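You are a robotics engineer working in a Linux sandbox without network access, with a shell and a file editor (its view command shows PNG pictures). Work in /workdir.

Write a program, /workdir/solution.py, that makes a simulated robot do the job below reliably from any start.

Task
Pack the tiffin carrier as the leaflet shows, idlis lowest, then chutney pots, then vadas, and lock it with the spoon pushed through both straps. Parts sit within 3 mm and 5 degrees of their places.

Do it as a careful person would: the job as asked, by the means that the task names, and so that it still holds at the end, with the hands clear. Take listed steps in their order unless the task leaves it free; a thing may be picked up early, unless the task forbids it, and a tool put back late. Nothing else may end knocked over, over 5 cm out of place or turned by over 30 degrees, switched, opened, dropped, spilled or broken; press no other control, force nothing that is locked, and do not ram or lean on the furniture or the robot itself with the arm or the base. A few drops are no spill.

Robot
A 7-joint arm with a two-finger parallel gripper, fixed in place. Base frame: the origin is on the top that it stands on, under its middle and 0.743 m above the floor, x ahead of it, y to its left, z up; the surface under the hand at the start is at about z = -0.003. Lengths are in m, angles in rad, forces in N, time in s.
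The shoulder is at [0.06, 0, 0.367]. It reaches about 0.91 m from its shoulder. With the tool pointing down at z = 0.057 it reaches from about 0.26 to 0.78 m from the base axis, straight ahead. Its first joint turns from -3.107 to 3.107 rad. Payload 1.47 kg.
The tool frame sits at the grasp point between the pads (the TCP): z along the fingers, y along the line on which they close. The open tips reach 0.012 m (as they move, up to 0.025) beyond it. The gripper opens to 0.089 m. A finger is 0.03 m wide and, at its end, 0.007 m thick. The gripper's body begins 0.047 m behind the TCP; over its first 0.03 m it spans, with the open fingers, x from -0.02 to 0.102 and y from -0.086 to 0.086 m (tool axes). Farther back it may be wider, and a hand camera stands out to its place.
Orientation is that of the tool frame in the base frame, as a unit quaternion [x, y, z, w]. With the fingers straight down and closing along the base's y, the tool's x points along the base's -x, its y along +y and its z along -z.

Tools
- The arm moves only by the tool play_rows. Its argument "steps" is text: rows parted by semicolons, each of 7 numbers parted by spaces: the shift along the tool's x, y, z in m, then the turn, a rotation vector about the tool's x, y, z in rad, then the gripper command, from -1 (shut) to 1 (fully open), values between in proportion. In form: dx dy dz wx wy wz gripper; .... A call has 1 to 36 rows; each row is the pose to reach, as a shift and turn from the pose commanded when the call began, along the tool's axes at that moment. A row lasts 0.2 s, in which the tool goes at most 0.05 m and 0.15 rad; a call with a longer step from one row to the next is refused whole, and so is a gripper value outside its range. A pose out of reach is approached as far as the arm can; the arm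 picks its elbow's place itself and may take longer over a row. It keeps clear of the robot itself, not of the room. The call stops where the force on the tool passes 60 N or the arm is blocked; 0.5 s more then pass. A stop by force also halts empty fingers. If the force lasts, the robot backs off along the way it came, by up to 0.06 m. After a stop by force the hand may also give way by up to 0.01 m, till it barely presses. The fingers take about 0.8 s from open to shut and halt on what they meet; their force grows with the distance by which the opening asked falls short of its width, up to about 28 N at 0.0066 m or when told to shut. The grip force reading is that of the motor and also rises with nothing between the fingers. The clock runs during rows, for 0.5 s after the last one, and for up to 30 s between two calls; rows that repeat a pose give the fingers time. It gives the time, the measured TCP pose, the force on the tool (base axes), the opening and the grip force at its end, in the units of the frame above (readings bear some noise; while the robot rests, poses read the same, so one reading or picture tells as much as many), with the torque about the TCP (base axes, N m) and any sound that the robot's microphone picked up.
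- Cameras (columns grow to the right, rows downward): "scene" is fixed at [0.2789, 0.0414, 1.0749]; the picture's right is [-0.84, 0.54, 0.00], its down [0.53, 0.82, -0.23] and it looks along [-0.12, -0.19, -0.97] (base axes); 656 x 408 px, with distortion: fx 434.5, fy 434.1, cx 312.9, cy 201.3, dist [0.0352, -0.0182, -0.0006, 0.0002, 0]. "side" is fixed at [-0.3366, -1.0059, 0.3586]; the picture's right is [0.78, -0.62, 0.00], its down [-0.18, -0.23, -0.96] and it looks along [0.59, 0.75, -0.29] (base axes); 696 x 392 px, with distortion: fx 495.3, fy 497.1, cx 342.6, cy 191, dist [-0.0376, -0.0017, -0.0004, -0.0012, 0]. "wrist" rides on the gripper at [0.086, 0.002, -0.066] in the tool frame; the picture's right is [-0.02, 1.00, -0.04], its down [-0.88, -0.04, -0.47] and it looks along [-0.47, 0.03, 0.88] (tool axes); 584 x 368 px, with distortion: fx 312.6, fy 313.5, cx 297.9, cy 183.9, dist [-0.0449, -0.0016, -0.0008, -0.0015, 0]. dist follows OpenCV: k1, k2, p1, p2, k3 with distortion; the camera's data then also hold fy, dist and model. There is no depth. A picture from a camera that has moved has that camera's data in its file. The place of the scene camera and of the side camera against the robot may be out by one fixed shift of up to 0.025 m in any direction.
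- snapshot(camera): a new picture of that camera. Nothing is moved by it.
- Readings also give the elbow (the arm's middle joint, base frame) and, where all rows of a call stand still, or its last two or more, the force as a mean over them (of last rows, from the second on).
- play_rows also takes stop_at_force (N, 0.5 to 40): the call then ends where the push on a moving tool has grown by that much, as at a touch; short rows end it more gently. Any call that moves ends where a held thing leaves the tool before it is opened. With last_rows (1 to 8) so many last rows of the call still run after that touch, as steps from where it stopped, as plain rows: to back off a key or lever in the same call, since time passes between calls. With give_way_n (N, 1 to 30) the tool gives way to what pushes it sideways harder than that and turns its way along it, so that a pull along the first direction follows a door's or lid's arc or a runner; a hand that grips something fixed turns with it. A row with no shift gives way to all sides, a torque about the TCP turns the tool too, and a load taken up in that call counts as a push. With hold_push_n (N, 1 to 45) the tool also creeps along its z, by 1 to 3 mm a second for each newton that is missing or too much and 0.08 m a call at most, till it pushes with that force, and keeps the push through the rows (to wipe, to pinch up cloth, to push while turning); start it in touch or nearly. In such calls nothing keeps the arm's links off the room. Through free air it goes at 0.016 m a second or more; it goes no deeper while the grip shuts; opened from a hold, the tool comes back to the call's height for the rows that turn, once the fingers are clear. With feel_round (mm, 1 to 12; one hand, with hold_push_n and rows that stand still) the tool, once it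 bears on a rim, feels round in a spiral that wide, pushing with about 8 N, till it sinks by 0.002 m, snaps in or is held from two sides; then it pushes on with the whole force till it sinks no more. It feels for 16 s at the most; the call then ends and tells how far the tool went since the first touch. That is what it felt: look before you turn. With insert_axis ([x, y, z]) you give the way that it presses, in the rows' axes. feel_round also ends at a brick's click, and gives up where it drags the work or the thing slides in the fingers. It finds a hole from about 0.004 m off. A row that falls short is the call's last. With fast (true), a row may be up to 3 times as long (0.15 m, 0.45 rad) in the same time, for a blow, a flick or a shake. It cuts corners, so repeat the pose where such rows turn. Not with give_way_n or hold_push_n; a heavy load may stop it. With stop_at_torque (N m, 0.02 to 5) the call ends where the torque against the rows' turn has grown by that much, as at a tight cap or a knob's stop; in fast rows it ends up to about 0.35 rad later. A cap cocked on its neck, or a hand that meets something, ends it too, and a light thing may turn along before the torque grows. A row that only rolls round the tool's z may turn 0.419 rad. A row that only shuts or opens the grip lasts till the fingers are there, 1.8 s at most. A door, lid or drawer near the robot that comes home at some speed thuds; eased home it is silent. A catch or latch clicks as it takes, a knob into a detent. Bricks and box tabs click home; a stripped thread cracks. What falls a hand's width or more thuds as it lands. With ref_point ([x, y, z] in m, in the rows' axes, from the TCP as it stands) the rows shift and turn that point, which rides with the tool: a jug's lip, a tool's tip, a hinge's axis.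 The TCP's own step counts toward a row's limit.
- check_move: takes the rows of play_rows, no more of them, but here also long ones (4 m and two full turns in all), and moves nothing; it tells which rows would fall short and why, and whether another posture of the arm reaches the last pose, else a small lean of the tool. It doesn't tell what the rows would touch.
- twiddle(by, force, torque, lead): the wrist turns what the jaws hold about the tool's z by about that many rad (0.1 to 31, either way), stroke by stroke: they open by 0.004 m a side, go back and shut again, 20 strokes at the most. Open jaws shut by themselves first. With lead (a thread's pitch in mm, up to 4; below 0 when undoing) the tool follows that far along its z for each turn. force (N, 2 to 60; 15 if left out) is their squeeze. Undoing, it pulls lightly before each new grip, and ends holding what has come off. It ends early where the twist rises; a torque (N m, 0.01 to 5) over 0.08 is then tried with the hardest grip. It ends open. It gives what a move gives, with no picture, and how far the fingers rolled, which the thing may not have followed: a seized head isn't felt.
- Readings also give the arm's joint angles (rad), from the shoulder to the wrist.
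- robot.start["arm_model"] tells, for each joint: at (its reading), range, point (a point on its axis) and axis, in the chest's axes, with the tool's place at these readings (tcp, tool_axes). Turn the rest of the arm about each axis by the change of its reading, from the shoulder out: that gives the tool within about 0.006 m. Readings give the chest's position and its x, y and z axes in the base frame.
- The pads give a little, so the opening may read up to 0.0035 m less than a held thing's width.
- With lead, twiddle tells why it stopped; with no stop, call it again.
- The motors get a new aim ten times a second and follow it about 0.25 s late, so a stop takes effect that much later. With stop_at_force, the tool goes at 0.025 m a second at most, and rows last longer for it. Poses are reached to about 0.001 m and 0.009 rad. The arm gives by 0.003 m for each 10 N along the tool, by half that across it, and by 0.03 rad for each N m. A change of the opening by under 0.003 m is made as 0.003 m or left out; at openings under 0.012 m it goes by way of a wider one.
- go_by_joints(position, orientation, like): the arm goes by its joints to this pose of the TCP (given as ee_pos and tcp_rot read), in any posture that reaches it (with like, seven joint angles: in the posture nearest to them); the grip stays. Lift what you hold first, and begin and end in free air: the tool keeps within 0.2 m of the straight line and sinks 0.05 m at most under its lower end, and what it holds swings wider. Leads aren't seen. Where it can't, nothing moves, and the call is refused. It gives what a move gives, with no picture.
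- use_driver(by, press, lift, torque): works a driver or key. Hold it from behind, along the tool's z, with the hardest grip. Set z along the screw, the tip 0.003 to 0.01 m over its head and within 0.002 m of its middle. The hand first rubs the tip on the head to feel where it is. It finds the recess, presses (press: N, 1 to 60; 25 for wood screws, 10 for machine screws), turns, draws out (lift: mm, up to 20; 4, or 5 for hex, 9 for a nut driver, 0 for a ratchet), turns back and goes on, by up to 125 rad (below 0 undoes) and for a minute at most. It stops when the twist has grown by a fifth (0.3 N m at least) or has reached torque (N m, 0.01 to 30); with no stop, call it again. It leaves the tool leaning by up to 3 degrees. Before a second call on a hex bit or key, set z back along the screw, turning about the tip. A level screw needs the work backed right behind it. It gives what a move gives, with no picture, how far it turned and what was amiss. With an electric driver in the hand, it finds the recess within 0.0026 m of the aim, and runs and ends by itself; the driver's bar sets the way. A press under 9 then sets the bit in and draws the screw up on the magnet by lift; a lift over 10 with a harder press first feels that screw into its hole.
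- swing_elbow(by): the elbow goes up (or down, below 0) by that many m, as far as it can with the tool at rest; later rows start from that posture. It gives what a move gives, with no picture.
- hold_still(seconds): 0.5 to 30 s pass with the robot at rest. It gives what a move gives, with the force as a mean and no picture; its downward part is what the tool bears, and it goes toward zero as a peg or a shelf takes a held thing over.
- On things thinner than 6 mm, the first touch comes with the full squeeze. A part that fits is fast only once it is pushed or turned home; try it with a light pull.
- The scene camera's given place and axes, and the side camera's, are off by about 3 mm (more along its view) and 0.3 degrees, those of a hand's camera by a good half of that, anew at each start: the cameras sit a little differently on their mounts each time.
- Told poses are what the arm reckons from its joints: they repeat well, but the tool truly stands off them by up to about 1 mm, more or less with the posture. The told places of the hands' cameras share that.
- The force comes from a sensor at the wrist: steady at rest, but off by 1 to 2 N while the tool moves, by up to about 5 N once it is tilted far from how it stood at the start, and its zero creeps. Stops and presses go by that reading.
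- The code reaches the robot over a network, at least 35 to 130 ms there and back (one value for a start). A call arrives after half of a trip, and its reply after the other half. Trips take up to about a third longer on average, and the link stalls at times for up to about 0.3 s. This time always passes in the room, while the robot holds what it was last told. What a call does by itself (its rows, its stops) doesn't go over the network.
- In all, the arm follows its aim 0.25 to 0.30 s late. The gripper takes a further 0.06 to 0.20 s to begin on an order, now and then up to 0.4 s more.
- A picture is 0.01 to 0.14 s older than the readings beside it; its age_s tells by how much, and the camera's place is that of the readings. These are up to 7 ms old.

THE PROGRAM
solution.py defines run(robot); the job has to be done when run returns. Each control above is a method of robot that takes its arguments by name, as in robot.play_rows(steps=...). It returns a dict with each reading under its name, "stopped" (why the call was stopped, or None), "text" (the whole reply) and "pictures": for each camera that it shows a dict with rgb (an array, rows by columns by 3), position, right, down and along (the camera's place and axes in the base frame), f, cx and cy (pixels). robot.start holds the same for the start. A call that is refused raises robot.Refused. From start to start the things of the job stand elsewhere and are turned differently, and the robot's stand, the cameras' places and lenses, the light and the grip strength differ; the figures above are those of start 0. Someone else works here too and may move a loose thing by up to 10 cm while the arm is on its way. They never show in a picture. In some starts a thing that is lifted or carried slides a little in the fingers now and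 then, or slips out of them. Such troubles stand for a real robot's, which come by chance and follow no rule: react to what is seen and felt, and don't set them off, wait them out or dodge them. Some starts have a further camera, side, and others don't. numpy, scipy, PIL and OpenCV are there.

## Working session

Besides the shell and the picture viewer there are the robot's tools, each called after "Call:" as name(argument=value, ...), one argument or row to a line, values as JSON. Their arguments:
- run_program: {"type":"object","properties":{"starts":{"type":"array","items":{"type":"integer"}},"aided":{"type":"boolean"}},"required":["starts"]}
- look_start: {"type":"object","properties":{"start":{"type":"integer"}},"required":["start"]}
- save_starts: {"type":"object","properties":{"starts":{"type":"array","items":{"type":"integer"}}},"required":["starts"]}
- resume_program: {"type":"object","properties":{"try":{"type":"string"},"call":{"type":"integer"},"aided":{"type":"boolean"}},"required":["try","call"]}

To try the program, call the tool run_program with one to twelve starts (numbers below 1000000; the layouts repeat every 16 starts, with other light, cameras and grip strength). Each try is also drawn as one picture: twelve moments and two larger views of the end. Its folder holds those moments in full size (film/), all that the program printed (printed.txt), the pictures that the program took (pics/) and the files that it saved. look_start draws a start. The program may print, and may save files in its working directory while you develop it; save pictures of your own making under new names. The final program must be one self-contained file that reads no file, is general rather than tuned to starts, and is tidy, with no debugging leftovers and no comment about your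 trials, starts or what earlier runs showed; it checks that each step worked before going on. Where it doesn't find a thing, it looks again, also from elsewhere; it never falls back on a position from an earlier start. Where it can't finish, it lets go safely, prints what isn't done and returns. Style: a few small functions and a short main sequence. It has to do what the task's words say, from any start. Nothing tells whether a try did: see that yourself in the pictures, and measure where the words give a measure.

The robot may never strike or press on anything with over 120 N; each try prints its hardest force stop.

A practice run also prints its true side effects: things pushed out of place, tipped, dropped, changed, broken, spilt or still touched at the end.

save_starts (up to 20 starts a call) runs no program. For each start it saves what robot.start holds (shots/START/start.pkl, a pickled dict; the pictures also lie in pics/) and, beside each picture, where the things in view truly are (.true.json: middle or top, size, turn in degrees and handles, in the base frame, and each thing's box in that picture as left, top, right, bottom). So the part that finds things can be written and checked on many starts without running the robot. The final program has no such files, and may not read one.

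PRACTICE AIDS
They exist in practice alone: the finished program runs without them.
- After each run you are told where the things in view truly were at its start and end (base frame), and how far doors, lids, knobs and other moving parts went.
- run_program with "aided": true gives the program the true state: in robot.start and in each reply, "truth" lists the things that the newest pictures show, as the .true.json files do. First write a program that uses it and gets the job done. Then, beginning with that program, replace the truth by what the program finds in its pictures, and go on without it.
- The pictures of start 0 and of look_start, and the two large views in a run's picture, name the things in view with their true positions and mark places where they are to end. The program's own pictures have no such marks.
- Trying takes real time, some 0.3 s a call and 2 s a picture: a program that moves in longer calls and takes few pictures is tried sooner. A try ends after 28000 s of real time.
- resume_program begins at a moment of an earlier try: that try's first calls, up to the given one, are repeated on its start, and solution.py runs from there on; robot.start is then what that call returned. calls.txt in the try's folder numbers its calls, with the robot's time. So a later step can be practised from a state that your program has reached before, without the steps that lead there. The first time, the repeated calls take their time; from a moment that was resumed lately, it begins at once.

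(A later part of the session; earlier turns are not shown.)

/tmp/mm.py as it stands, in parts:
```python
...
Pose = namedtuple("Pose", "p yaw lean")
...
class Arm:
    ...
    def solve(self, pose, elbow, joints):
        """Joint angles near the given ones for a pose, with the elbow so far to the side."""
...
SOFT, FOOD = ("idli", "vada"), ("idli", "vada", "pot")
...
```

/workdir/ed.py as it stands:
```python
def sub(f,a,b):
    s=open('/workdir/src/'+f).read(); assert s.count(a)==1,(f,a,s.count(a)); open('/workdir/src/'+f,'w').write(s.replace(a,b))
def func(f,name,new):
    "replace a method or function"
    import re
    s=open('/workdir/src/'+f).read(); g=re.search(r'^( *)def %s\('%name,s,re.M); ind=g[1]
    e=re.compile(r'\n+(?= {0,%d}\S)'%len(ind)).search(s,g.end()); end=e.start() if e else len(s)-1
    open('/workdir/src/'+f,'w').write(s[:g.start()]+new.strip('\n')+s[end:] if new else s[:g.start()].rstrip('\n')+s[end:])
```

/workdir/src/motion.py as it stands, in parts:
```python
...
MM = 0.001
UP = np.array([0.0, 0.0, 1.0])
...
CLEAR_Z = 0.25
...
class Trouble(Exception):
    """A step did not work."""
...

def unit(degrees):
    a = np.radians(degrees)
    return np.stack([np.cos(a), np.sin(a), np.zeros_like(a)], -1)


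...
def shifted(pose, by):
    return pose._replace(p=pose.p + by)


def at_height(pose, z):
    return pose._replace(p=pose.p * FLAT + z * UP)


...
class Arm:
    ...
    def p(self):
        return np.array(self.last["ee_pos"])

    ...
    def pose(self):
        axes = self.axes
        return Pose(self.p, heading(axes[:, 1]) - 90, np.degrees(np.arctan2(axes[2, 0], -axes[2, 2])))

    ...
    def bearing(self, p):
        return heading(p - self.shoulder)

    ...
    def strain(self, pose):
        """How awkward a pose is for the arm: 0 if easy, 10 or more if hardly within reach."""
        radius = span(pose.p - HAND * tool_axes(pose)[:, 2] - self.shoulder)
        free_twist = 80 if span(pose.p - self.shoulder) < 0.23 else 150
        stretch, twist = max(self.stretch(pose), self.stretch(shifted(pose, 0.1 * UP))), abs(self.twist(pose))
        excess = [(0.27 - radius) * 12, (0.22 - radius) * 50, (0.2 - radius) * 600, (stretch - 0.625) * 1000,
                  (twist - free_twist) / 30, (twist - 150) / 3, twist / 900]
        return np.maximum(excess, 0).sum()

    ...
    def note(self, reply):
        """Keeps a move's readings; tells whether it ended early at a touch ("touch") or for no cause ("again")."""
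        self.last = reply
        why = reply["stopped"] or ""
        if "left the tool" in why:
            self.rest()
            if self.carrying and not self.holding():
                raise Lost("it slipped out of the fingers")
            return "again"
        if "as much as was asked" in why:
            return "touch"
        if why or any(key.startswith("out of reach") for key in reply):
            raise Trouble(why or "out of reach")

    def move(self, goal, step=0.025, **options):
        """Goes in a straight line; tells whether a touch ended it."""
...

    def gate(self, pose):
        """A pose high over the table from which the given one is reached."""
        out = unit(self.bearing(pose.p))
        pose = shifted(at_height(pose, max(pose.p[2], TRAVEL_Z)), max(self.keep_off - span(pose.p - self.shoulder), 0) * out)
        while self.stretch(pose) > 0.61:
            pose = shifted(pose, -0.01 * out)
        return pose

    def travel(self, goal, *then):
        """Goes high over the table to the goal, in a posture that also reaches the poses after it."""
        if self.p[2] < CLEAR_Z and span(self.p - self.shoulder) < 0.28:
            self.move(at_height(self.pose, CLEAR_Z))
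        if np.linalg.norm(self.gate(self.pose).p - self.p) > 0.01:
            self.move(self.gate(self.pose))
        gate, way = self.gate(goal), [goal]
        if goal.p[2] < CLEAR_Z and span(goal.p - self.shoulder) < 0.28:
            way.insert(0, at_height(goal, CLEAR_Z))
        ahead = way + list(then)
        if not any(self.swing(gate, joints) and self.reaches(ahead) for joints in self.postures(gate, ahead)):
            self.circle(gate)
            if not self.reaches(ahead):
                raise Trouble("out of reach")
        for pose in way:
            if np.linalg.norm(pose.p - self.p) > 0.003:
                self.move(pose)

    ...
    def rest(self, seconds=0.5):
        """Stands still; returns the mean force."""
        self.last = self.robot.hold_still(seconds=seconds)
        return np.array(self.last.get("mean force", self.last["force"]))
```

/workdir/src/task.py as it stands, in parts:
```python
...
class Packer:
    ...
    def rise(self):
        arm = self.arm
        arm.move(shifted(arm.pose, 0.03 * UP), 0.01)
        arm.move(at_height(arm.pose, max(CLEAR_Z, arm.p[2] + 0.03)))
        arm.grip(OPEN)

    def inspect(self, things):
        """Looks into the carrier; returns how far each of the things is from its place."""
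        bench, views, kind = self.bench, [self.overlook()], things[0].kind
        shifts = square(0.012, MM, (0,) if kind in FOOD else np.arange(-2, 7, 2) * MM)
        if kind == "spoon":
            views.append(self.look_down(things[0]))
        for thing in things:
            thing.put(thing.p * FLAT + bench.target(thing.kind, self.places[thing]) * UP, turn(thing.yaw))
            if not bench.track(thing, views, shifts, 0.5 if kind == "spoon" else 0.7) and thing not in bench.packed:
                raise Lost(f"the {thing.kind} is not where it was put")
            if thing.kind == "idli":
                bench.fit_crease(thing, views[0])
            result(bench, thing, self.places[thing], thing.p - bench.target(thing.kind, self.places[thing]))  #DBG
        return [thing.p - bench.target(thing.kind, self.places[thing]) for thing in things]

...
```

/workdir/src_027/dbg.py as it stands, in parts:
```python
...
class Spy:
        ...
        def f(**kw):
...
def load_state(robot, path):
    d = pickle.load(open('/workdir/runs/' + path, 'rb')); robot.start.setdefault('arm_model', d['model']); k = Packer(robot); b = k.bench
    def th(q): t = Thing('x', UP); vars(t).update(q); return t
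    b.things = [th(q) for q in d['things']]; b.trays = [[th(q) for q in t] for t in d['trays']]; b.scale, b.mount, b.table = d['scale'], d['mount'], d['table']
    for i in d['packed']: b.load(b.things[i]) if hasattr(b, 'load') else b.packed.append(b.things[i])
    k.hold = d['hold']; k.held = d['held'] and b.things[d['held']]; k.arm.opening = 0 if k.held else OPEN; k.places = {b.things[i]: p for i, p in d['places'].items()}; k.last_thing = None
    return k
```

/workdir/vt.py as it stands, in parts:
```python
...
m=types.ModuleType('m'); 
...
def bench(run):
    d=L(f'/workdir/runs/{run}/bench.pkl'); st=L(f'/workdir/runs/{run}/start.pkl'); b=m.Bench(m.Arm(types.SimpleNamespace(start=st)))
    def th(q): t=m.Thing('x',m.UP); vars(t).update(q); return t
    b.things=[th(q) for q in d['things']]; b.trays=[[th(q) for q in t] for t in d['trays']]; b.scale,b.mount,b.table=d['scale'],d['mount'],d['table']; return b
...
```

```bash
cd /workdir && Q=1 ./lg 033_start37 284 296 | grep -E "play|go_b" | sed -E 's/ F \[[^]]*\]//' | cut -c1-120; grep "^PLAN" runs/033_start37/log.txt | tr -s ' ' | cut -d' ' -f2,8- | cut -c1-110; cat > t27.py <<'E'
from vt import *
b=bench('033_start37'); a=b.arm
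for r,lean in ((.21,0),(.2,0),(.22,0),(.23,0)):
  for el in (0.001,.09,.16,.22,.27):
    q=np.array([1.9,.2,-1.6,3.,1.2,.3,-.3]); o=[]
    for z in (.03,.06,.09,.12,.15,.2,.25):
        q=a.solve(m.Pose(np.array([.06+r,0,z]),151,lean),el,q); o.append(q[3])
    if r==.21 or el==.16: print(r,el,np.round(o,2),np.round(q,1))
E
python3 t27.py
```

```text
 #286 play 4 [269.9 -6.2 223.5] y151.2 l-0.0 g44.4/1.3 q [0.5 -1. -0.6 3. -0.6 1.1 0.9] 
 #287 play 31 @2.5 [270.1 -7.1 72.6] y151.2 l0.1 g44.4/0.8 q [0.9 -0. -1.1 3.1 -0.3 0. 0.7] 
 #288 play 14 @1.5 [270.3 -6.3 51.6] y151.2 l0.1 g44.4/0.9 q [-0.3 0.2 0.5 3. 1. -0.1 -0.2] 
 #291 play 1 [270.3 -6.3 51.7] y151.2 l0.1 g49.3/0.1 q [-0.3 0.2 0.5 3. 1. -0.1 -0.2] 
 #295 play 3 [269.4 -5.8 81.2] y151.2 l-0.2 g49.3/0.0 q [1.9 0.2 -1.6 3. 1.2 0.3 -0.3] 
 #296 play 7 [269.9 -5.8 83.3] y151.2 l-0.2 g49.3/0.0 q [2. 0.3 -1.6 3. 1.2 0.3 -0.3] out of reach, approached as far as
tin[316.1 c0.5 [-0. 0.064 0.0241 0. 0.0032] [230. 0.014 210. 0. ]
idli[ s0.84 c2.5 [0.006 0. 0.0053 0. 0.0448] [150. 0.014 215. 0. ]
idli[ s0.76 c7.8 [ 0. 0. 0.0068 -14. 0.0448] [135. 0.014 140. 0.013]
idli[ s0.78 c7.9 [ 0. 0. 0.0082 28. 0.0448] [130. 0.014 60. 0.006]
idli[390.7 c8.6 [0.006 0. 0.0053 0. 0.0448] [230. 0.014 145. 0.016]
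0.21 0.001 [3.07 3.11 3.15 3.16 3.15 3.08 2.98] [ 3.1  0.9 -3.1  3.   0.   1.1  0.5]
0.21 0.09 [2.82 2.95 3.06 3.11 3.12 3.07 2.97] [ 2.8  1.  -2.8  3.   0.3  1.2  0.2]
0.21 0.16 [2.86 2.95 3.02 3.07 3.08 3.04 2.95] [ 2.5  1.1 -2.5  2.9  0.6  1.3  0. ]
0.21 0.22 [2.88 2.96 3.01 3.04 3.05 3.01 2.92] [ 2.3  1.3 -2.4  2.9  0.7  1.4 -0.2]
0.21 0.27 [2.91 2.97 3.01 3.03 3.03 2.98 2.89] [ 2.1  1.5 -2.2  2.9  0.9  1.6 -0.3]
0.2 0.16 [2.88 2.98 3.06 3.1  3.11 3.07 2.97] [ 2.6  1.2 -2.6  3.   0.5  1.3  0. ]
0.22 0.16 [2.84 2.92 2.99 3.04 3.05 3.01 2.92] [ 2.5  1.  -2.5  2.9  0.6  1.2  0. ]
0.23 0.16 [2.81 2.9  2.96 3.   3.01 2.98 2.9 ] [ 2.5  1.  -2.5  2.9  0.6  1.2  0. ]
```

```bash
cd /workdir && python3 - <<'E'
from ed import *
sub('motion.py','(0.22 - radius) * 50, (0.2 - radius) * 600,','(0.24 - radius) * 150, (0.225 - radius) * 400,')
sub('motion.py','''            self.move(at_height(self.pose, CLEAR_Z))
        if np.linalg''','''            self.climb(CLEAR_Z)
        if np.linalg''')
sub('motion.py','''    def gate(self, pose):''','''    def climb(self, z):
        """Goes straight up; where the arm is folded too tightly for that, the hand leans away from the shoulder."""
        for _ in range(6):
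            with contextlib.suppress(OutOfReach):
                return self.move(at_height(self.pose, z))
            (p, yaw, lean), out = self.pose, unit(self.bearing(self.p))
            self.move(Pose(p + 2 * MM * (out - UP), yaw, lean + 4 * out @ unit(yaw)))
        raise OutOfReach("the hand does not get up")

    def gate(self, pose):''')
sub('motion.py','''def unit(degrees):''','''class OutOfReach(Trouble):
    """The arm does not get to a pose."""


def unit(degrees):''')
sub('motion.py','''        if why or any(key.startswith("out of reach") for key in reply):
            raise Trouble(why or "out of reach")''','''        if why:
            raise Trouble(why)
        if any(key.startswith("out of reach") for key in reply):
            raise OutOfReach("a pose is out of reach")''')
sub('motion.py','raise Trouble("out of reach")','raise OutOfReach("the way is out of reach")')
sub('task.py','arm.move(at_height(arm.pose, max(CLEAR_Z, arm.p[2] + 0.03)))','arm.climb(max(CLEAR_Z, arm.p[2] + 0.03))')
sub('task.py','(0,) if kind in FOOD else np.arange(-2, 7, 2) * MM)','np.arange(-2, 7, 2) * MM if kind == "spoon" else (0,))')
E
n=$(awk '/^PLAN lid/{n++} n==1' runs/033_start6/log.txt | grep -B2 -m1 "^seat" | head -1); echo $n | cut -c1-90
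cat > src/exp.py <<'E'


def run(robot):
    k = load_state(robot, '033_start37/state127.pkl'); arm = k.arm; arm.opening = 0; h = arm.pose
    for y in range(-3, 4):
        o = []
        for x in range(-3, 4):
            arm.move(at_height(arm.pose, h.p[2] + .005)); arm.move(shifted(h, np.array([x, y, 4]) * MM), .001)
            arm.move(shifted(h, np.array([x, y, -4]) * MM), .001, stop_at_force=3); f = arm.rest(); o.append('%+.1f,%+.1f:%+.1f/%.0f' % (*((arm.p - h.p) / MM), f[2] + 1))
        print(*o)
E
./mk task.py exp.py dbg.py
```

```text
#812 play 9 stop_at=3 t1126 [ 301.7 -348.7 155.1] y121.9 l-14.7 r0.0 F [-1.0, 1.0, -1.5] M
```

Call:
resume_program(
  try="033_start6",
  call=812,
  aided=true,
)

```text
start 6: the program ran to its end; ended at 1367 s after 196 calls; force stops 0; side effects: tiffin lid is still touched; picture: runs/035_start6/film.png
truly, at the start (base frame, m): tiffin frame middle [0.3, -0.345, 0.079], turned -178.0 degrees; tiffin tin middle [0.336, -0.131, 0.02], turned 166.0 degrees; tiffin tin middle [0.195, -0.128, 0.02], turned -32.0 degrees; tiffin tin middle [0.339, 0.004, 0.02], turned -179.0 degrees; tiffin lid middle [0.208, 0.013, 0.011], turned 134.0 degrees; idli middle [0.331, -0.537, 0.008], turned 56.0 degrees; idli middle [0.339, -0.59, 0.008], turned 79.0 degrees; idli middle [0.197, -0.616, 0.008], turned 86.0 degrees; idli middle [0.213, -0.537, 0.008], turned 161.0 degrees; chutney pot middle [0.282, -0.617, 0.012], turned 33.0 degrees; chutney pot middle [0.338, -0.663, 0.012], turned -26.0 degrees; chutney pot middle [0.359, -0.717, 0.012], turned -155.0 degrees; vada middle [0.369, -0.456, 0.004], turned -111.0 degrees; vada middle [0.2, -0.725, 0.008], turned 109.0 degrees; vada middle [0.275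, -0.682, 0.008], turned 161.0 degrees; tiffin handle middle [-0.008, -0.66, 0.018], turned -82.0 degrees
truly, at the end (base frame, m): tiffin frame middle [0.301, -0.344, 0.079], turned 177.0 degrees; tiffin tin middle [0.301, -0.345, 0.059], turned 142.0 degrees; tiffin tin middle [0.302, -0.344, 0.097], turned 46.0 degrees; tiffin tin middle [0.302, -0.345, 0.02], turned 138.0 degrees; tiffin lid middle [0.304, -0.343, 0.132], turned 77.0 degrees; idli middle [0.325, -0.323, 0.013], turned 164.0 degrees; idli middle [0.28, -0.321, 0.013], turned 160.0 degrees; idli middle [0.327, -0.364, 0.013], turned 128.0 degrees; idli middle [0.278, -0.366, 0.013], turned 84.0 degrees; chutney pot middle [0.326, -0.362, 0.057], turned 75.0 degrees; chutney pot middle [0.303, -0.315, 0.057], turned -54.0 degrees; chutney pot middle [0.274, -0.358, 0.057], turned 136.0 degrees; vada middle [0.304, -0.315, 0.091], turned -89.0 degrees; vada middle [0.276, -0.358, 0.091], turned 52.0 degrees; vada middle [0.327, -0.361, 0.091], turned -147.0 degrees; tiffin handle middle [-0.008, -0.66, 0.018], turned -82.0 degrees
-2.9,-3.1:+2.3/1 -1.9,-3.4:+2.1/1 -0.9,-3.3:+1.4/1 +0.4,-2.8:+1.4/1 +1.2,-3.2:+1.3/1 +1.9,-3.2:+1.4/1 +2.7,-3.2:+1.4/0
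-2.3,-2.1:+1.7/1 -1.6,-1.7:+0.3/0 -0.7,-2.3:+0.4/0 +0.6,-2.2:+0.3/1 +1.0,-2.0:+0.6/1 +2.4,-2.1:+1.2/1 +2.4,-2.3:+1.2/1
-2.4,-0.2:-1.0/-1 -1.5,-1.3:-3.5/2 -0.3,-1.4:+0.3/-0 -0.4,-1.3:-0.1/0 +0.5,-0.8:+0.2/-1 +1.9,-1.2:+0.7/-1 +3.0,-0.6:+0.5/-0
-2.2,-0.4:+1.5/0 -2.1,-0.1:-3.5/2 -0.3,-0.2:-3.2/0 +0.2,-0.7:-3.6/0 +0.7,-0.4:+0.9/-1 +2.1,+0.4:+1.3/-0 +3.3,-0.4:+1.8/-1
-2.7,+0.3:+1.7/-1 -1.5,+1.2:-3.6/2 -0.6,+0.6:-3.6/0 -0.4,+1.0:-3.4/0 +1.3,+0.4:+1.0/-1 +1.9,+1.0:+0.6/-1 +3.5,+0.9:+0.3/-0
-2.2,+1.8:+2.4/-0 -1.4,+1.7:+0.5/0 -0.8,+1.8:-3.7/-0 -0.1,+2.2:-3.4/-0 +1.0,+2.2:-3.7/-1 +2.1,+1.8:+0.4/-1 +3.0,+2.1:+0.5/0
-2.6,+2.8:+2.3/-0 -1.4,+2.4:+0.1/-1 -0.6,+2.8:-3.4/0 -0.5,+2.6:-3.3/-0 +0.5,+3.1:-3.3/-0 +2.1,+2.1:+0.9/-0 +3.7,+3.1:+1.1/-1
```

```bash
cd /workdir && cat src/task.py
```

```text
Grasp = namedtuple("Grasp", "ahead side height lean width turns")
Plan = namedtuple("Plan", "cost thing grasp pick_turn spare put_turn drop")
LAYERS = (("idli", 33, (45, 135, 225, 315)), ("pot", 31, (30, 150, 270)), ("vada", 31, (30, 150, 270)))
STRAP_TOP, LOCKED, DRAWN, TIP = 175, np.array([103, 0, 145.5]), 160, np.array([-189, 0, 13])
TOPS = {"tin": 6, "idli": 20, "pot": 30, "vada": 20, "lid": 28, "handle": 49, "spoon": 11}
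ACROSS = np.add.outer((90, 270), (0, -12, 12, -24, 24)).ravel()
JIGGLE = np.vstack([np.zeros(3), 1.5 * unit([0, 180, 90, 270]), 2.8 * unit([0, 180, 90, 270, 45, 225, 135, 315])]) * MM


def steps():
    """What goes where in the frame, in the leaflet's order."""
    for level, (food, radius, angles) in enumerate(LAYERS):
        yield "tin", (4 + 40 * level) * UP
        for angle in angles:
            yield food, radius * unit(angle) + (10 + 40 * level) * UP
    yield from (("lid", 124 * UP), ("handle", 152 * UP), ("spoon", LOCKED))


def grasps(kind, scale):
    """Ways to hold a thing: the fingertips' place from its foot, the lean, its width, the hand's turns against it."""
    turns = np.arange(0, 360, 5.0 if kind in FOOD else 10.0)
    for lean in (-14, -6, 0, 6, 12, 20, 28) if kind in FOOD else (-15, 0, 12, 22, 33):
        slope = np.sin(np.radians(lean)) * MM
        if kind == "tin":
            yield from (Grasp(-13 * slope, side * scale, 46 * scale - 0.025, lean, 3 * scale, turns) for side in (60, -60))
        elif kind == "lid":
            yield Grasp(-6 * slope, 0, 13 * scale + 14 * abs(slope), lean, 32 * scale, turns)
        elif kind == "handle":
            yield Grasp(-14 * slope, 0, 42 * scale - 0.014, lean, 14 * scale, (0, 180))
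        elif kind == "spoon":
            yield from (Grasp(-6 * slope, 0, 8 * scale + 6 * abs(slope), lean, 34 * scale, (end,)) for end in (0, 180))
        else:
            width, height = {"idli": (42, 5), "pot": (46, 14), "vada": (47, 4)}[kind]
            yield from (Grasp(ahead * MM, 0, height * scale + 6 * abs(slope), lean, width * scale, turns) for ahead in (-6, 0, 6))


def grasp_pose(p, grasp, yaw):
    pose = Pose(p + grasp.ahead * unit(yaw) + grasp.side * unit(yaw + 90) + grasp.height * UP, yaw, grasp.lean)
    return shifted(pose, -tip_depth(grasp.width) * tool_axes(pose)[:, 2])


def alike(a, b):
    return np.linalg.norm(a.p - b.p) < 0.03 and abs(wrap(a.yaw - b.yaw)) < 20 and abs(a.lean - b.lean) < 10


class Packer:
    def __init__(self, robot):
        self.arm = Arm(robot)
        self.bench = Bench(self.arm)
        self.held, self.hold, self.origin = None, None, None
        self.tried, self.failed, self.places = None, [], {}
        self.last_thing = None  #DBG

    def cost(self, pose, boxes, points, room):
        """Grows as the fingers or the hand lack room, with the arm's strain, and near poses that failed."""
        gaps = clearances(pose, boxes, points)
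        lack = np.maximum([1 - gaps[:5].min() / room, 1 - gaps[5:].min() / 0.006], 0)
        return 10 * lack @ lack + self.arm.strain(pose) + 8 * sum(alike(pose, other) for other in self.failed)

    def best_turn(self, places, yaw, grasp, spare, points, room):
        """The cost of the turn that suits the hand best at all these places, and that turn."""
        boxes = hand_boxes(grasp.width + spare, grasp.width)
        return min((max(self.cost(grasp_pose(p, grasp, yaw + by), boxes, points, room) for p in places), by)
                   for by in grasp.turns)

    def best_pose(self, thing, ways):
        """The pose, among these ways to meet a thing, that suits the hand best."""
        points = self.bench.obstacles(thing.p, thing)
        scored = [(*self.best_turn([thing.p], thing.yaw, grasp, 0, points, 3 * MM), grasp) for grasp in ways]
        _, by, grasp = min(scored, key=lambda s: s[0] + abs(s[2].lean - ways[0].lean) / 4)
        log('   pose c%.1f' % _, by, np.array(grasp[:5]))  #DBG
        self.tried = grasp_pose(thing.p, grasp, thing.yaw + by)
        return self.tried

    def plan(self, things, place):
        """Which of these like things to take, and how; food at the edge of reach goes first, while the tin has room."""
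        bench, kind, puts = self.bench, things[0].kind, []
        way = np.array([bench.target(kind, place + back * unit(0)) for back in ((0, 80, DRAWN) if kind == "spoon" else (0,))])
        points = np.vstack([bench.obstacles(p, things[0]) for p in way])
        for grasp in grasps(kind, bench.scale):
            for drop in (0, 0.006, 0.01, 0.013, 0.016) if kind in SOFT else (0,):
                cost, put_turn = self.best_turn(way + drop * UP, bench.frame.yaw, grasp, 0.004, points, 2 * MM)
                puts.append((cost + 400 * drop + abs(grasp.lean) / 10, grasp, put_turn, drop))
                if cost < 2:
                    break
        best, farthest = Plan(np.inf, *[None] * 6), max(things, key=lambda thing: span(thing.p - self.arm.shoulder))
        for thing in [farthest] if kind in FOOD and span(farthest.p - self.arm.shoulder) > 0.72 else things:
            points = bench.obstacles(thing.p, thing)
            for (put_cost, grasp, put_turn, drop), spare in itertools.product(sorted(puts, key=lambda p: p[0]), (0.014, 0.007)):
                if put_cost + 300 * (0.014 - spare) < best.cost:
                    cost, pick_turn = self.best_turn([thing.p], thing.yaw, grasp, spare, points, 3 * MM)
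                    plan = Plan(cost + put_cost + 300 * (0.014 - spare), thing, grasp, pick_turn, spare, put_turn, drop)
                    best = min(best, plan, key=lambda p: p.cost)
        return best

    def choose_side(self):
        """Decides from which side the spoon will go in; the frame's x axis then points there."""
        frame, costs = self.bench.frame, {}
        for yaw in (frame.yaw, frame.yaw + 180):
            frame.axes = turn(yaw)
            costs[yaw] = self.plan(self.bench.all("spoon"), LOCKED).cost
        frame.axes = turn(min(costs, key=costs.get))
        self.bench.carrier.put(frame.p, frame.axes)
        self.bench.packed.append(frame)
        log('sides', costs)  #DBG

    def squeeze_gently(self, width, force):
        """Shuts the fingers just far enough to hold soft food; small changes go by way of a wider opening."""
        arm, opening = self.arm, width - 0.6 * MM
        for _ in range(10):
            arm.grip(opening)
            felt = arm.squeeze()
            log('   squeeze %.1f %.2f' % ((opening - width) / MM, felt))  #DBG
            if felt > force:
                return
            arm.grip(opening + 5 * MM)
            opening -= (0.4 if felt > 0.25 else 0.7) * MM
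        raise Lost("nothing is between the fingers")

    def approach(self, thing, plan):
        """Brings the open fingers round the thing, and looks at it on the way."""
        arm, bench, views = self.arm, self.bench, []
        self.tried = pose = grasp_pose(thing.p, plan.grasp, thing.yaw + plan.pick_turn)
        arm.grip(plan.grasp.width + plan.spare)
        arm.travel(shifted(pose, 0.1 * UP), pose)
        for height, step, least in ((0.03, 0.005, 0.95), (0, 0.003, 0.75)):
            views.append(bench.look())
            if not bench.track(thing, views, square(0.012), least):
                raise Lost(f"the {thing.kind} is not where it was")
            pose = grasp_pose(thing.p, plan.grasp, thing.yaw + plan.pick_turn)
            arm.move(at_height(pose, arm.p[2]))
            if arm.move(shifted(pose, height * UP), step, stop_at_force=3) and arm.p[2] > pose.p[2] + 2 * MM:
                raise Trouble(f"something is in the way of the {thing.kind}")

    def pick(self, thing, plan):
        arm, bench = self.arm, self.bench
        self.approach(thing, plan)
        if thing.kind in SOFT:
            self.squeeze_gently(plan.grasp.width, 0.7 if thing.kind == "idli" else 1.8)
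        else:
            arm.grip(0.0)
        if not arm.holding() or abs(arm.gap - plan.grasp.width) > 0.006:
            raise Lost(f"the {thing.kind} is not between the fingers")
        across = arm.axes[:, 1]
        thing.p = thing.p + ((arm.p - thing.p) @ across - plan.grasp.side) * across
        if thing.kind in ("tin", "spoon"):
            bench.track(thing, [bench.look()], square(0.005), 0.4)
        self.note_hold(thing)
        self.origin = arm.pose
        if thing.kind == "spoon":
            self.draw_out(thing)
        arm.move(shifted(arm.pose, 0.05 * UP), 0.01)

    def draw_out(self, spoon):
        """Lifts the spoon off its rests and draws its tip from under the robot's stand."""
        self.arm.keep_off = 0.38
        self.arm.move(shifted(self.arm.pose, 0.016 * UP), 0.004)
        tip, along, by = self.bench.place(spoon, TIP), spoon.axes[:, 0], 0.0
        while by < 0.1 and np.all(abs(tip + by * along)[:2] < STAND[:, :2].max(0) + 0.015):
            by += 0.005
        self.arm.move(shifted(self.arm.pose, by * along), 0.01)
        self.origin = shifted(self.origin, by * along)

    def note_hold(self, thing):
        self.held, self.hold = thing, ((thing.p - self.arm.p) @ self.arm.axes, self.arm.axes.T @ thing.axes)
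        self.arm.carrying = True

    def carried(self):
        """The held thing, where the hand now has it."""
        self.held.put(self.arm.p + self.arm.axes @ self.hold[0], self.arm.axes @ self.hold[1])
        return self.held

    def check_hold(self, view):
        """Makes sure that the thing is still held, and measures it anew if it has plainly slid."""
        bench, thing = self.bench, self.carried()
        if not self.arm.holding():
            raise Lost(f"the {thing.kind} slipped out of the fingers")
        score, height = bench.match(thing, [view])[0], thing.p[2]
        found = bench.track(thing, [view], square(0.002, MM, np.arange(-14, 2) * MM), 0.5, 0 if thing.kind in FOOD else 3)
        if found and (score < 0.6 * thing.score or thing.p[2] < height - 2.5 * MM):
            log('SLID')  #DBG
            self.note_hold(thing)
        self.carried()

    def aim(self, place):
        """The pose of the hand that brings the held thing level to its place."""
        thing, pose = self.carried(), self.arm.pose
        spin = 0 if thing.kind in ROUND else wrap(self.bench.frame.yaw - thing.yaw, 180)
        pose = Pose(self.bench.target(thing.kind, place), pose.yaw + spin,
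                    pose.lean - np.degrees(thing.axes[:, 2] @ unit(pose.yaw)))
        return shifted(pose, -tool_axes(pose) @ self.hold[0])

    def look_down(self, thing):
        """A picture from straight above a thing, with its length across the picture; from higher up with a full hand."""
        height, leans = (0.34, (0, 10)) if self.held else (0.26, (18, 8, 26))
        self.arm.travel(self.best_pose(thing, [Grasp(0.055, 0, height + self.bench.table - thing.p[2], lean, OPEN, ACROSS)
                                               for lean in leans]))
        view = self.bench.look()
        if self.held:
            self.carried()
        return view

    def overlook(self):
        """Looks down on the carrier, and follows it."""
        for _ in range(3):
            view = self.look_down(self.bench.frame)
            if self.bench.track_carrier([view]):
                return view
            self.bench.find_carrier()
        raise Trouble("the carrier is not to be seen")

    def bring(self, place, plan, height):
        """Carries the held thing to a height over its place, and looks at both."""
        arm, bench, kind = self.arm, self.bench, self.held.kind
        for seen in (False, True):
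            self.tried = grasp_pose(bench.target(kind, place), plan.grasp, bench.frame.yaw + plan.put_turn)
            back = DRAWN * bench.scale * bench.frame.axes[:, 0] * (kind == "spoon")
            arm.travel(*[shifted(self.tried, by) for by in (height * UP, height * UP + back, back, 0)])
            view = bench.look()
            self.check_hold(view)
            if bench.carrier_shows(view) or seen:
                return
            self.overlook()

    def seat(self, goal):
        """Lowers the held part to just above its seat; where it catches, tries a little to each side."""
        arm, free = self.arm, self.arm.rest()[2]
        for k, offset in enumerate(JIGGLE @ self.bench.frame.axes.T):
            aim = shifted(goal, offset + (2 + k / 8) * MM * UP)
            arm.move(at_height(aim, arm.p[2]))
            if arm.p[2] < goal.p[2] + 0.04 or not arm.move(shifted(aim, 0.01 * UP), 0.004, stop_at_force=3):
                arm.move(aim, 0.0012, stop_at_force=3)
            log('seat', (arm.p[2] - goal.p[2]) / MM, arm.rest()[2] - free)  #DBG
            if arm.p[2] < aim.p[2] + 1.2 * MM and arm.rest()[2] - free < 0.7:
                return
            arm.move(shifted(arm.pose, 0.006 * UP))
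        raise Trouble(f"the {self.held.kind} does not seat")

    def put(self, place, plan):
        arm = self.arm
        over = (STRAP_TOP - place[2]) * self.bench.scale
        self.bring(place, plan, over + 0.03)
        goal = self.aim(place)
        arm.move(shifted(goal, (over + 0.012) * UP), 0.005)
        if self.held.kind in FOOD:
            goal = shifted(goal, (plan.drop + 0.5 * MM) * UP)
            if arm.ease(shifted(goal, 0.02 * UP), 2.5, 0.005) > 0.003:
                raise Trouble(f"the {self.held.kind} does not go in")
            arm.move(goal, 0.0015, stop_at_force=1.5)
            self.bench.look(); log('LOW %.1f' % ((arm.p - goal.p)[2] / MM), true_of(self.carried()))  #DBG
        else:
            self.seat(goal)
        self.let_go()

    def amend_hold(self, bowl, tip):
        """Notes that the two ends of the held spoon are off by so much, in its own axes."""
        spoon, bend = self.carried(), Rotation.from_rotvec(np.cross(unit(0), tip - bowl) / TIP[0])
        spoon.put(self.bench.place(spoon, bowl), spoon.axes @ bend.as_matrix())
        self.note_hold(spoon)

    def level_spoon(self, place):
        """Feels the near strap's top with the spoon's tip, to learn how far the tip droops."""
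        arm, bench = self.arm, self.bench
        for height, step in ((75, 0.02), (28, 0.005)):
            arm.move(self.aim(place + [146, 0, height]), step, stop_at_force=2)
        if not arm.touch(0.45, 0.026):
            raise Trouble("the spoon's tip misses the strap")
        droop = bench.local(bench.frame, bench.place(self.carried(), TIP))[2] - STRAP_TOP - 1.5
        log('DROOP %.1f' % droop)  #DBG
        self.amend_hold(np.zeros(3), -droop * UP)
        for back in (146, DRAWN):
            arm.move(self.aim(place + [back, 0, 24]), 0.005)

    def push_through(self, place):
        """Pushes the spoon in by stages, and gives way where its stem bears on the near strap; tells whether it is in."""
        arm = self.arm
        arm.move(self.aim(place + [DRAWN, 0, 0]), 0.005, stop_at_force=3)
        free = arm.rest()
        for back in (110, 80, 55, 40, 32, 26, 0):
            left = arm.ease(self.aim(place + [back, 0, 0]), 1.6)
            push = (arm.rest() - free) @ self.bench.frame.axes * [0, 1, 1]
            log('PUSH', back, '%.1f' % (left / MM), np.round(push, 2))  #DBG
            self.amend_hold(-1.5 * np.sign(push) * (abs(push) > 0.35), np.zeros(3))
            if left > 0.006:
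                return False
        return True

    def thread(self, place, plan):
        """Pushes the spoon through both straps; where it catches, draws back and tries higher, lower and aside."""
        for y, z in ((0, 2.5), (0, 2.5), (0, 4.5), (0, 1), (3, 2.5), (-3, 2.5)):
            self.bring(place, plan, 0.075)
            self.level_spoon(place + 2.5 * UP)
            if self.push_through(place + [0, y, z]):
                return self.let_go()
            for height in (z, 75):
                self.arm.move(self.aim(place + [DRAWN, y, height]), 0.005)
            self.overlook()
        raise Trouble("the spoon does not go through the straps")

    def let_go(self):
        arm, narrow = self.arm, not self.held or self.carried().kind in FOOD
        self.held, arm.carrying, arm.keep_off = None, False, 0.28
        arm.grip(min(arm.gap + (0.0045 if narrow else 0.012), OPEN))
        arm.rest()
        if narrow and self.last_thing: self.bench.look(); log('FELL', true_of(self.last_thing))  #DBG
        self.rise()

    def rise(self):
        arm = self.arm
        arm.move(shifted(arm.pose, 0.03 * UP), 0.01)
        arm.climb(max(CLEAR_Z, arm.p[2] + 0.03))
        arm.grip(OPEN)

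    def inspect(self, things):
        """Looks into the carrier; returns how far each of the things is from its place."""
        bench, views, kind = self.bench, [self.overlook()], things[0].kind
        shifts = square(0.012, MM, np.arange(-2, 7, 2) * MM if kind == "spoon" else (0,))
        if kind == "spoon":
            views.append(self.look_down(things[0]))
        for thing in things:
            thing.put(thing.p * FLAT + bench.target(thing.kind, self.places[thing]) * UP, turn(thing.yaw))
            if not bench.track(thing, views, shifts, 0.5 if kind == "spoon" else 0.7) and thing not in bench.packed:
                raise Lost(f"the {thing.kind} is not where it was put")
            if thing.kind == "idli":
                bench.fit_crease(thing, views[0])
            result(bench, thing, self.places[thing], thing.p - bench.target(thing.kind, self.places[thing]))  #DBG
        return [thing.p - bench.target(thing.kind, self.places[thing]) for thing in things]

    def nudge(self, thing, by):
        """Slides a thing along, with the shut fingers set lightly on its top."""
        arm, height = self.arm, TOPS[thing.kind] * self.bench.scale
        log('NUDGE', thing.kind, np.round(by / MM, 1))  #DBG
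        pose = self.best_pose(thing, [Grasp(0, 0, height + abs(lean) / 5000, lean, 0, np.arange(0, 360, 10.0))
                                      for lean in (0, -6, 6, -12, 12)])
        arm.grip(0.0)
        arm.travel(at_height(pose, CLEAR_Z), pose)
        if arm.move(shifted(pose, 0.004 * UP), 0.005, stop_at_force=2) or not arm.touch(0.8, 0.01):
            raise Trouble(f"the fingers miss the {thing.kind}")
        arm.move(shifted(arm.pose, by * FLAT), 0.001)

    def correct(self, thing):
        """Checks the thing's place, and slides it and the food beside it to where they belong."""
        layer = [other for other in self.bench.packed if other.kind == thing.kind and other.kind in FOOD] + [thing]
        for left in range(2 + 2 * len(layer), -1, -1):
            off, worst = max(zip(self.inspect(layer), layer), key=lambda pair: span(pair[0]))
            if span(off) < 1.7 * MM or not left:
                break
            try:
                self.nudge(worst, -off)
            except Trouble as trouble:
                log('NUDGEFAIL', trouble)  #DBG
                self.failed.append(self.tried)
            self.rise()
        if span(off) > 3 * MM:
            print(f"Not done: the {worst.kind} sits {span(off) / MM:.0f} mm from its place")

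    def set_down(self):
        """Brings back what is still held, and clears the hand."""
        arm = self.arm
        if self.held and arm.holding():
            arm.travel(shifted(self.origin, 0.05 * UP), self.origin)
            arm.move(self.origin, 0.002, stop_at_force=2)
        self.let_go()

    def pack(self, kind, place):
        bench = self.bench
        self.failed, choice = [], [thing for thing in bench.all(kind) if thing not in bench.packed]
        for _ in range(6):
            plan = self.plan(choice, place)
            thing, self.places[plan.thing] = plan.thing, place
            self.last_thing = thing; save_state(self)  #DBG
            log('PLAN', thing, 'c%.1f' % plan.cost, np.array(plan.grasp[:5]), np.array(plan[3:]))  #DBG
            try:
                self.pick(thing, plan)
                (self.thread if kind == "spoon" else self.put)(place, plan)
                self.correct(thing)
                return bench.packed.append(thing)
            except Trouble as trouble:
                print(f"Starting over with the {kind}: {trouble}")
                log('TROUBLE', trouble)  #DBG
                self.failed += [] if isinstance(trouble, Lost) else [self.tried]
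                here = self.arm.p
                self.set_down()
                bench.find_again(thing, [thing.p, here, bench.frame.p])
            if span(thing.p - bench.frame.p) < 0.07:
                choice = [thing]
        raise Trouble(f"the {kind} does not get into place")


def run(robot):
    packer, todo = Packer(robot), list(steps())
    todo = todo[:LIMIT]  #DBG
    try:
        packer.bench.survey()
        report(packer.bench)  #DBG
        packer.choose_side()
        while todo:
            packer.pack(*todo[0])
            todo.pop(0)
        packer.rise()
    except (Trouble, robot.Refused) as trouble:
        log('GAVEUP', traceback.format_exc())  #DBG
        print(f"Stopped, as {trouble}. Not packed: " + ", ".join(kind for kind, _ in todo))
        with contextlib.suppress(Trouble, robot.Refused):
            packer.set_down()
```

```bash
cd /workdir && cat src/bench.py
```

```text
COUNTS = {"pot": 3, "vada": 3, "tin": 3, "frame": 1, "lid": 1, "handle": 1, "spoon": 1, "idli": 4}
TRAY_FLOOR = 4 * MM
STAND = np.vstack([box(-147, 147, 141, z, 40, 40) for z in (45, 65, 85, 100)] +
                  [ring(80, z, 24, x=60) for z in range(100, 450, 25)])[:, :3] * MM


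class Bench(Eyes):
    """Where everything on the table is."""

    def __init__(self, arm):
        super().__init__(arm)
        self.table, self.trays, self.carrier = 0.0, [], Thing("frame", UP)
        self.packed = self.carrier.parts

    @property
    def frame(self):
        return self.all("frame")[0]

    def middle(self, *kinds):
        return np.mean([thing.p for thing in self.all(*kinds)], 0) * FLAT + self.table * UP

    def missing(self):
        return [kind for kind, count in COUNTS.items() if len(self.all(kind)) < count]

    def add(self, kinds, views, centre, radius):
        """Adds what is missing of these kinds and shows in the views."""
        for kind in kinds:
            if kind in self.missing():
                self.things += self.find(kind, views, centre + 2 * MM * UP, radius, COUNTS[kind] - len(self.all(kind)))

    def calibrate(self, views):
        for _ in range(2):
            self.fit(self.all(*COUNTS), views, (5, 5, 0, 2), calibrate=True)
        if self.all("pot", "tin"):
            self.table = np.median([thing.p[2] for thing in self.all("pot", "tin")]) - TRAY_FLOOR

    def survey(self):
        """Looks from above where the scene camera points, then above the trays, then round about."""
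        camera = self.arm.robot.start["pictures"]["scene"]
        aim = camera["position"] - np.multiply(camera["along"], camera["position"][2] / camera["along"][2])
        self.arm.grip(OPEN)
        views = self.look_round(aim)
        self.find_mount(views)
        spots = []
        for kinds in (("pot", "vada"), ("tin", "frame")):
            self.add(kinds, views, aim + self.table * UP, 0.55)
            spots.append(self.middle(kinds[0]) if self.all(kinds[0]) else 2 * aim - np.mean([aim] + spots, 0))
            views += self.look_round(spots[-1])
            self.calibrate(views)
        nearer = -0.12 * unit(self.arm.bearing(aim))
        for spot in spots + [aim]:
            self.take_stock(views, aim + self.table * UP)
            if not self.missing():
                return
            views += self.look_round(spot + nearer)
        raise Trouble("not found: " + ", ".join(self.missing()))

    def take_stock(self, views, centre):
        self.things = []
        self.add(("pot", "vada", "tin", "frame"), views, centre, 0.55)
        self.calibrate(views)
        if self.all("frame") and self.all("pot") and self.all("tin"):
            food, tins = self.middle("pot", "vada"), self.middle("tin")
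            self.things += self.search("leaflet", views, self.middle("frame"), 0.3, 0.01, np.arange(0, 360, 3.0))
            self.add(("spoon",), views, food, 0.28)
            self.add(COUNTS, views, centre, 0.55)
            self.calibrate(views)
            self.trays = [self.find_tray(views, p) for p in (food, tins)]
            for thing in self.things:
                self.settle(thing)

    def obstacles(self, near, skip):
        """Points on all that the hand could touch near a place."""
        others = [thing for thing in self.things if thing is not skip]
        points = [STAND] + [self.place(thing, SHAPES[thing.kind].body) for thing in others]
        for rims in self.trays:
            along = np.vstack([self.place(rim, line((x, -250, 13), (x, 250, 13), 100)[:, :3]) for rim in rims for x in (0, -6)])
            points.append(along[np.all([self.local(rim, along)[:, 0] < 1 for rim in rims], 0)])
        points = np.vstack(points)
        return points[span(points - near) < 0.07 + 3 * np.maximum(points[:, 2] - near[2], 0) + 0.06 * (skip.kind == "tin")]

    def ground(self, p):
        """Height of the tray's floor or of the table under a point."""
        on_tray = any(all(self.local(rim, p)[0] < 0 for rim in rims) for rims in self.trays)
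        return self.table + TRAY_FLOOR * on_tray

    def settle(self, thing):
        """Takes the known height of the ground for a thing that stands on it."""
        if abs(thing.p[2] - self.ground(thing.p)) < 3 * MM:
            thing.p = thing.p * FLAT + self.ground(thing.p) * UP

    def track(self, thing, views, shifts, least, tilt=0, spins=(0,)):
        """Follows a thing that should be about where it was; tells whether it is."""
        p, axes, scores = thing.p, thing.axes, []
        was = self.match(thing, views[-1:])[0]  #DBG
        for by in spins:
            thing.put(p, turn(by) @ axes)
            scores.append(self.match(thing, views, shifts) - 0.08 * ramp(span(shifts), 0, 0.007) - min(abs(by), 4) / 100)
        spin, shift = divmod(np.argmax(scores), len(shifts))
        thing.put(p + shifts[shift], turn(spins[spin]) @ axes)
        self.fit([thing], views, (3, 3 if shifts[:, 2].any() else 0.2, tilt, 0 if thing.kind in ROUND else 2))
        thing.score = self.match(thing, views[-1:])[0]
        found = thing.score > least * TELLS[thing.kind][3]
        log('track' if found else 'LOST', thing, 'by', np.round((thing.p - p) / MM, 1), true_of(thing), 'was%.2f' % was, '+%d' % len(thing.parts))  #DBG
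        if not found:
            thing.put(p, axes)
        return found

    def carrier_shows(self, view):
        """Whether the frame, with all that is in it, plainly stands where it stood."""
        log('shows %.2f' % self.match(self.carrier, [view], square(MM, MM / 2)).max(), true_of(self.frame))  #DBG
        return self.match(self.carrier, [view], square(MM, MM / 2)).max() > 0.19

    def track_carrier(self, views, spin=20):
        """Follows the frame with all that is in it, then the frame and the top tin each by itself."""
        self.carrier.p, self.carrier.axes = self.frame.p, self.frame.axes
        if not self.track(self.carrier, views, square(0.012), 0.6, spins=range(-spin, spin + 1, 2)):
            return False
        self.track(self.frame, views, square(0.002, MM / 2), 0.65, spins=np.arange(-2, 2.1, 0.5))
        for tin in self.top_tin():
            self.track(tin, views, square(0.003), 1.0)
        return True

    def top_tin(self):
        return [thing for thing in self.packed if thing.kind == "tin"][-1:]

    def find_carrier(self):
        """Looks round for the frame with all that is in it."""
        views, carrier, shifts = self.look_round(self.frame.p), self.carrier, square(0.12, 0.003)
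        carrier.put(carrier.p + shifts[self.match(carrier, views, shifts).argmax()], carrier.axes)
        self.track_carrier(views, 88)
        log('find_carrier', carrier, true_of(carrier))  #DBG

    def target(self, kind, place):
        """Where a thing's foot is to end; food goes half of the way with its tin."""
        play = sum((tin.p - self.frame.p) * FLAT for tin in self.top_tin() if kind in FOOD)
        return self.place(self.frame, place) + play / 2

    def find_again(self, thing, spots):
        """Looks round above each spot till the thing is found."""
        levels = [self.table + 2 * MM] + [tin.p[2] + 6 * self.scale for tin in self.top_tin()]
        self.things.remove(thing)
        for spot in spots:
            views = self.look_round(spot)
            found = [t for z in levels for t in self.find(thing.kind, views, spot * FLAT + z * UP, 0.22)]
            log('find_again', found)  #DBG
            if found:
                best = max(found, key=lambda t: t.score)
                thing.put(best.p, best.axes)
                self.settle(thing)
                self.things.append(thing)
                return
        raise Lost(f"the {thing.kind} is not to be found")
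```

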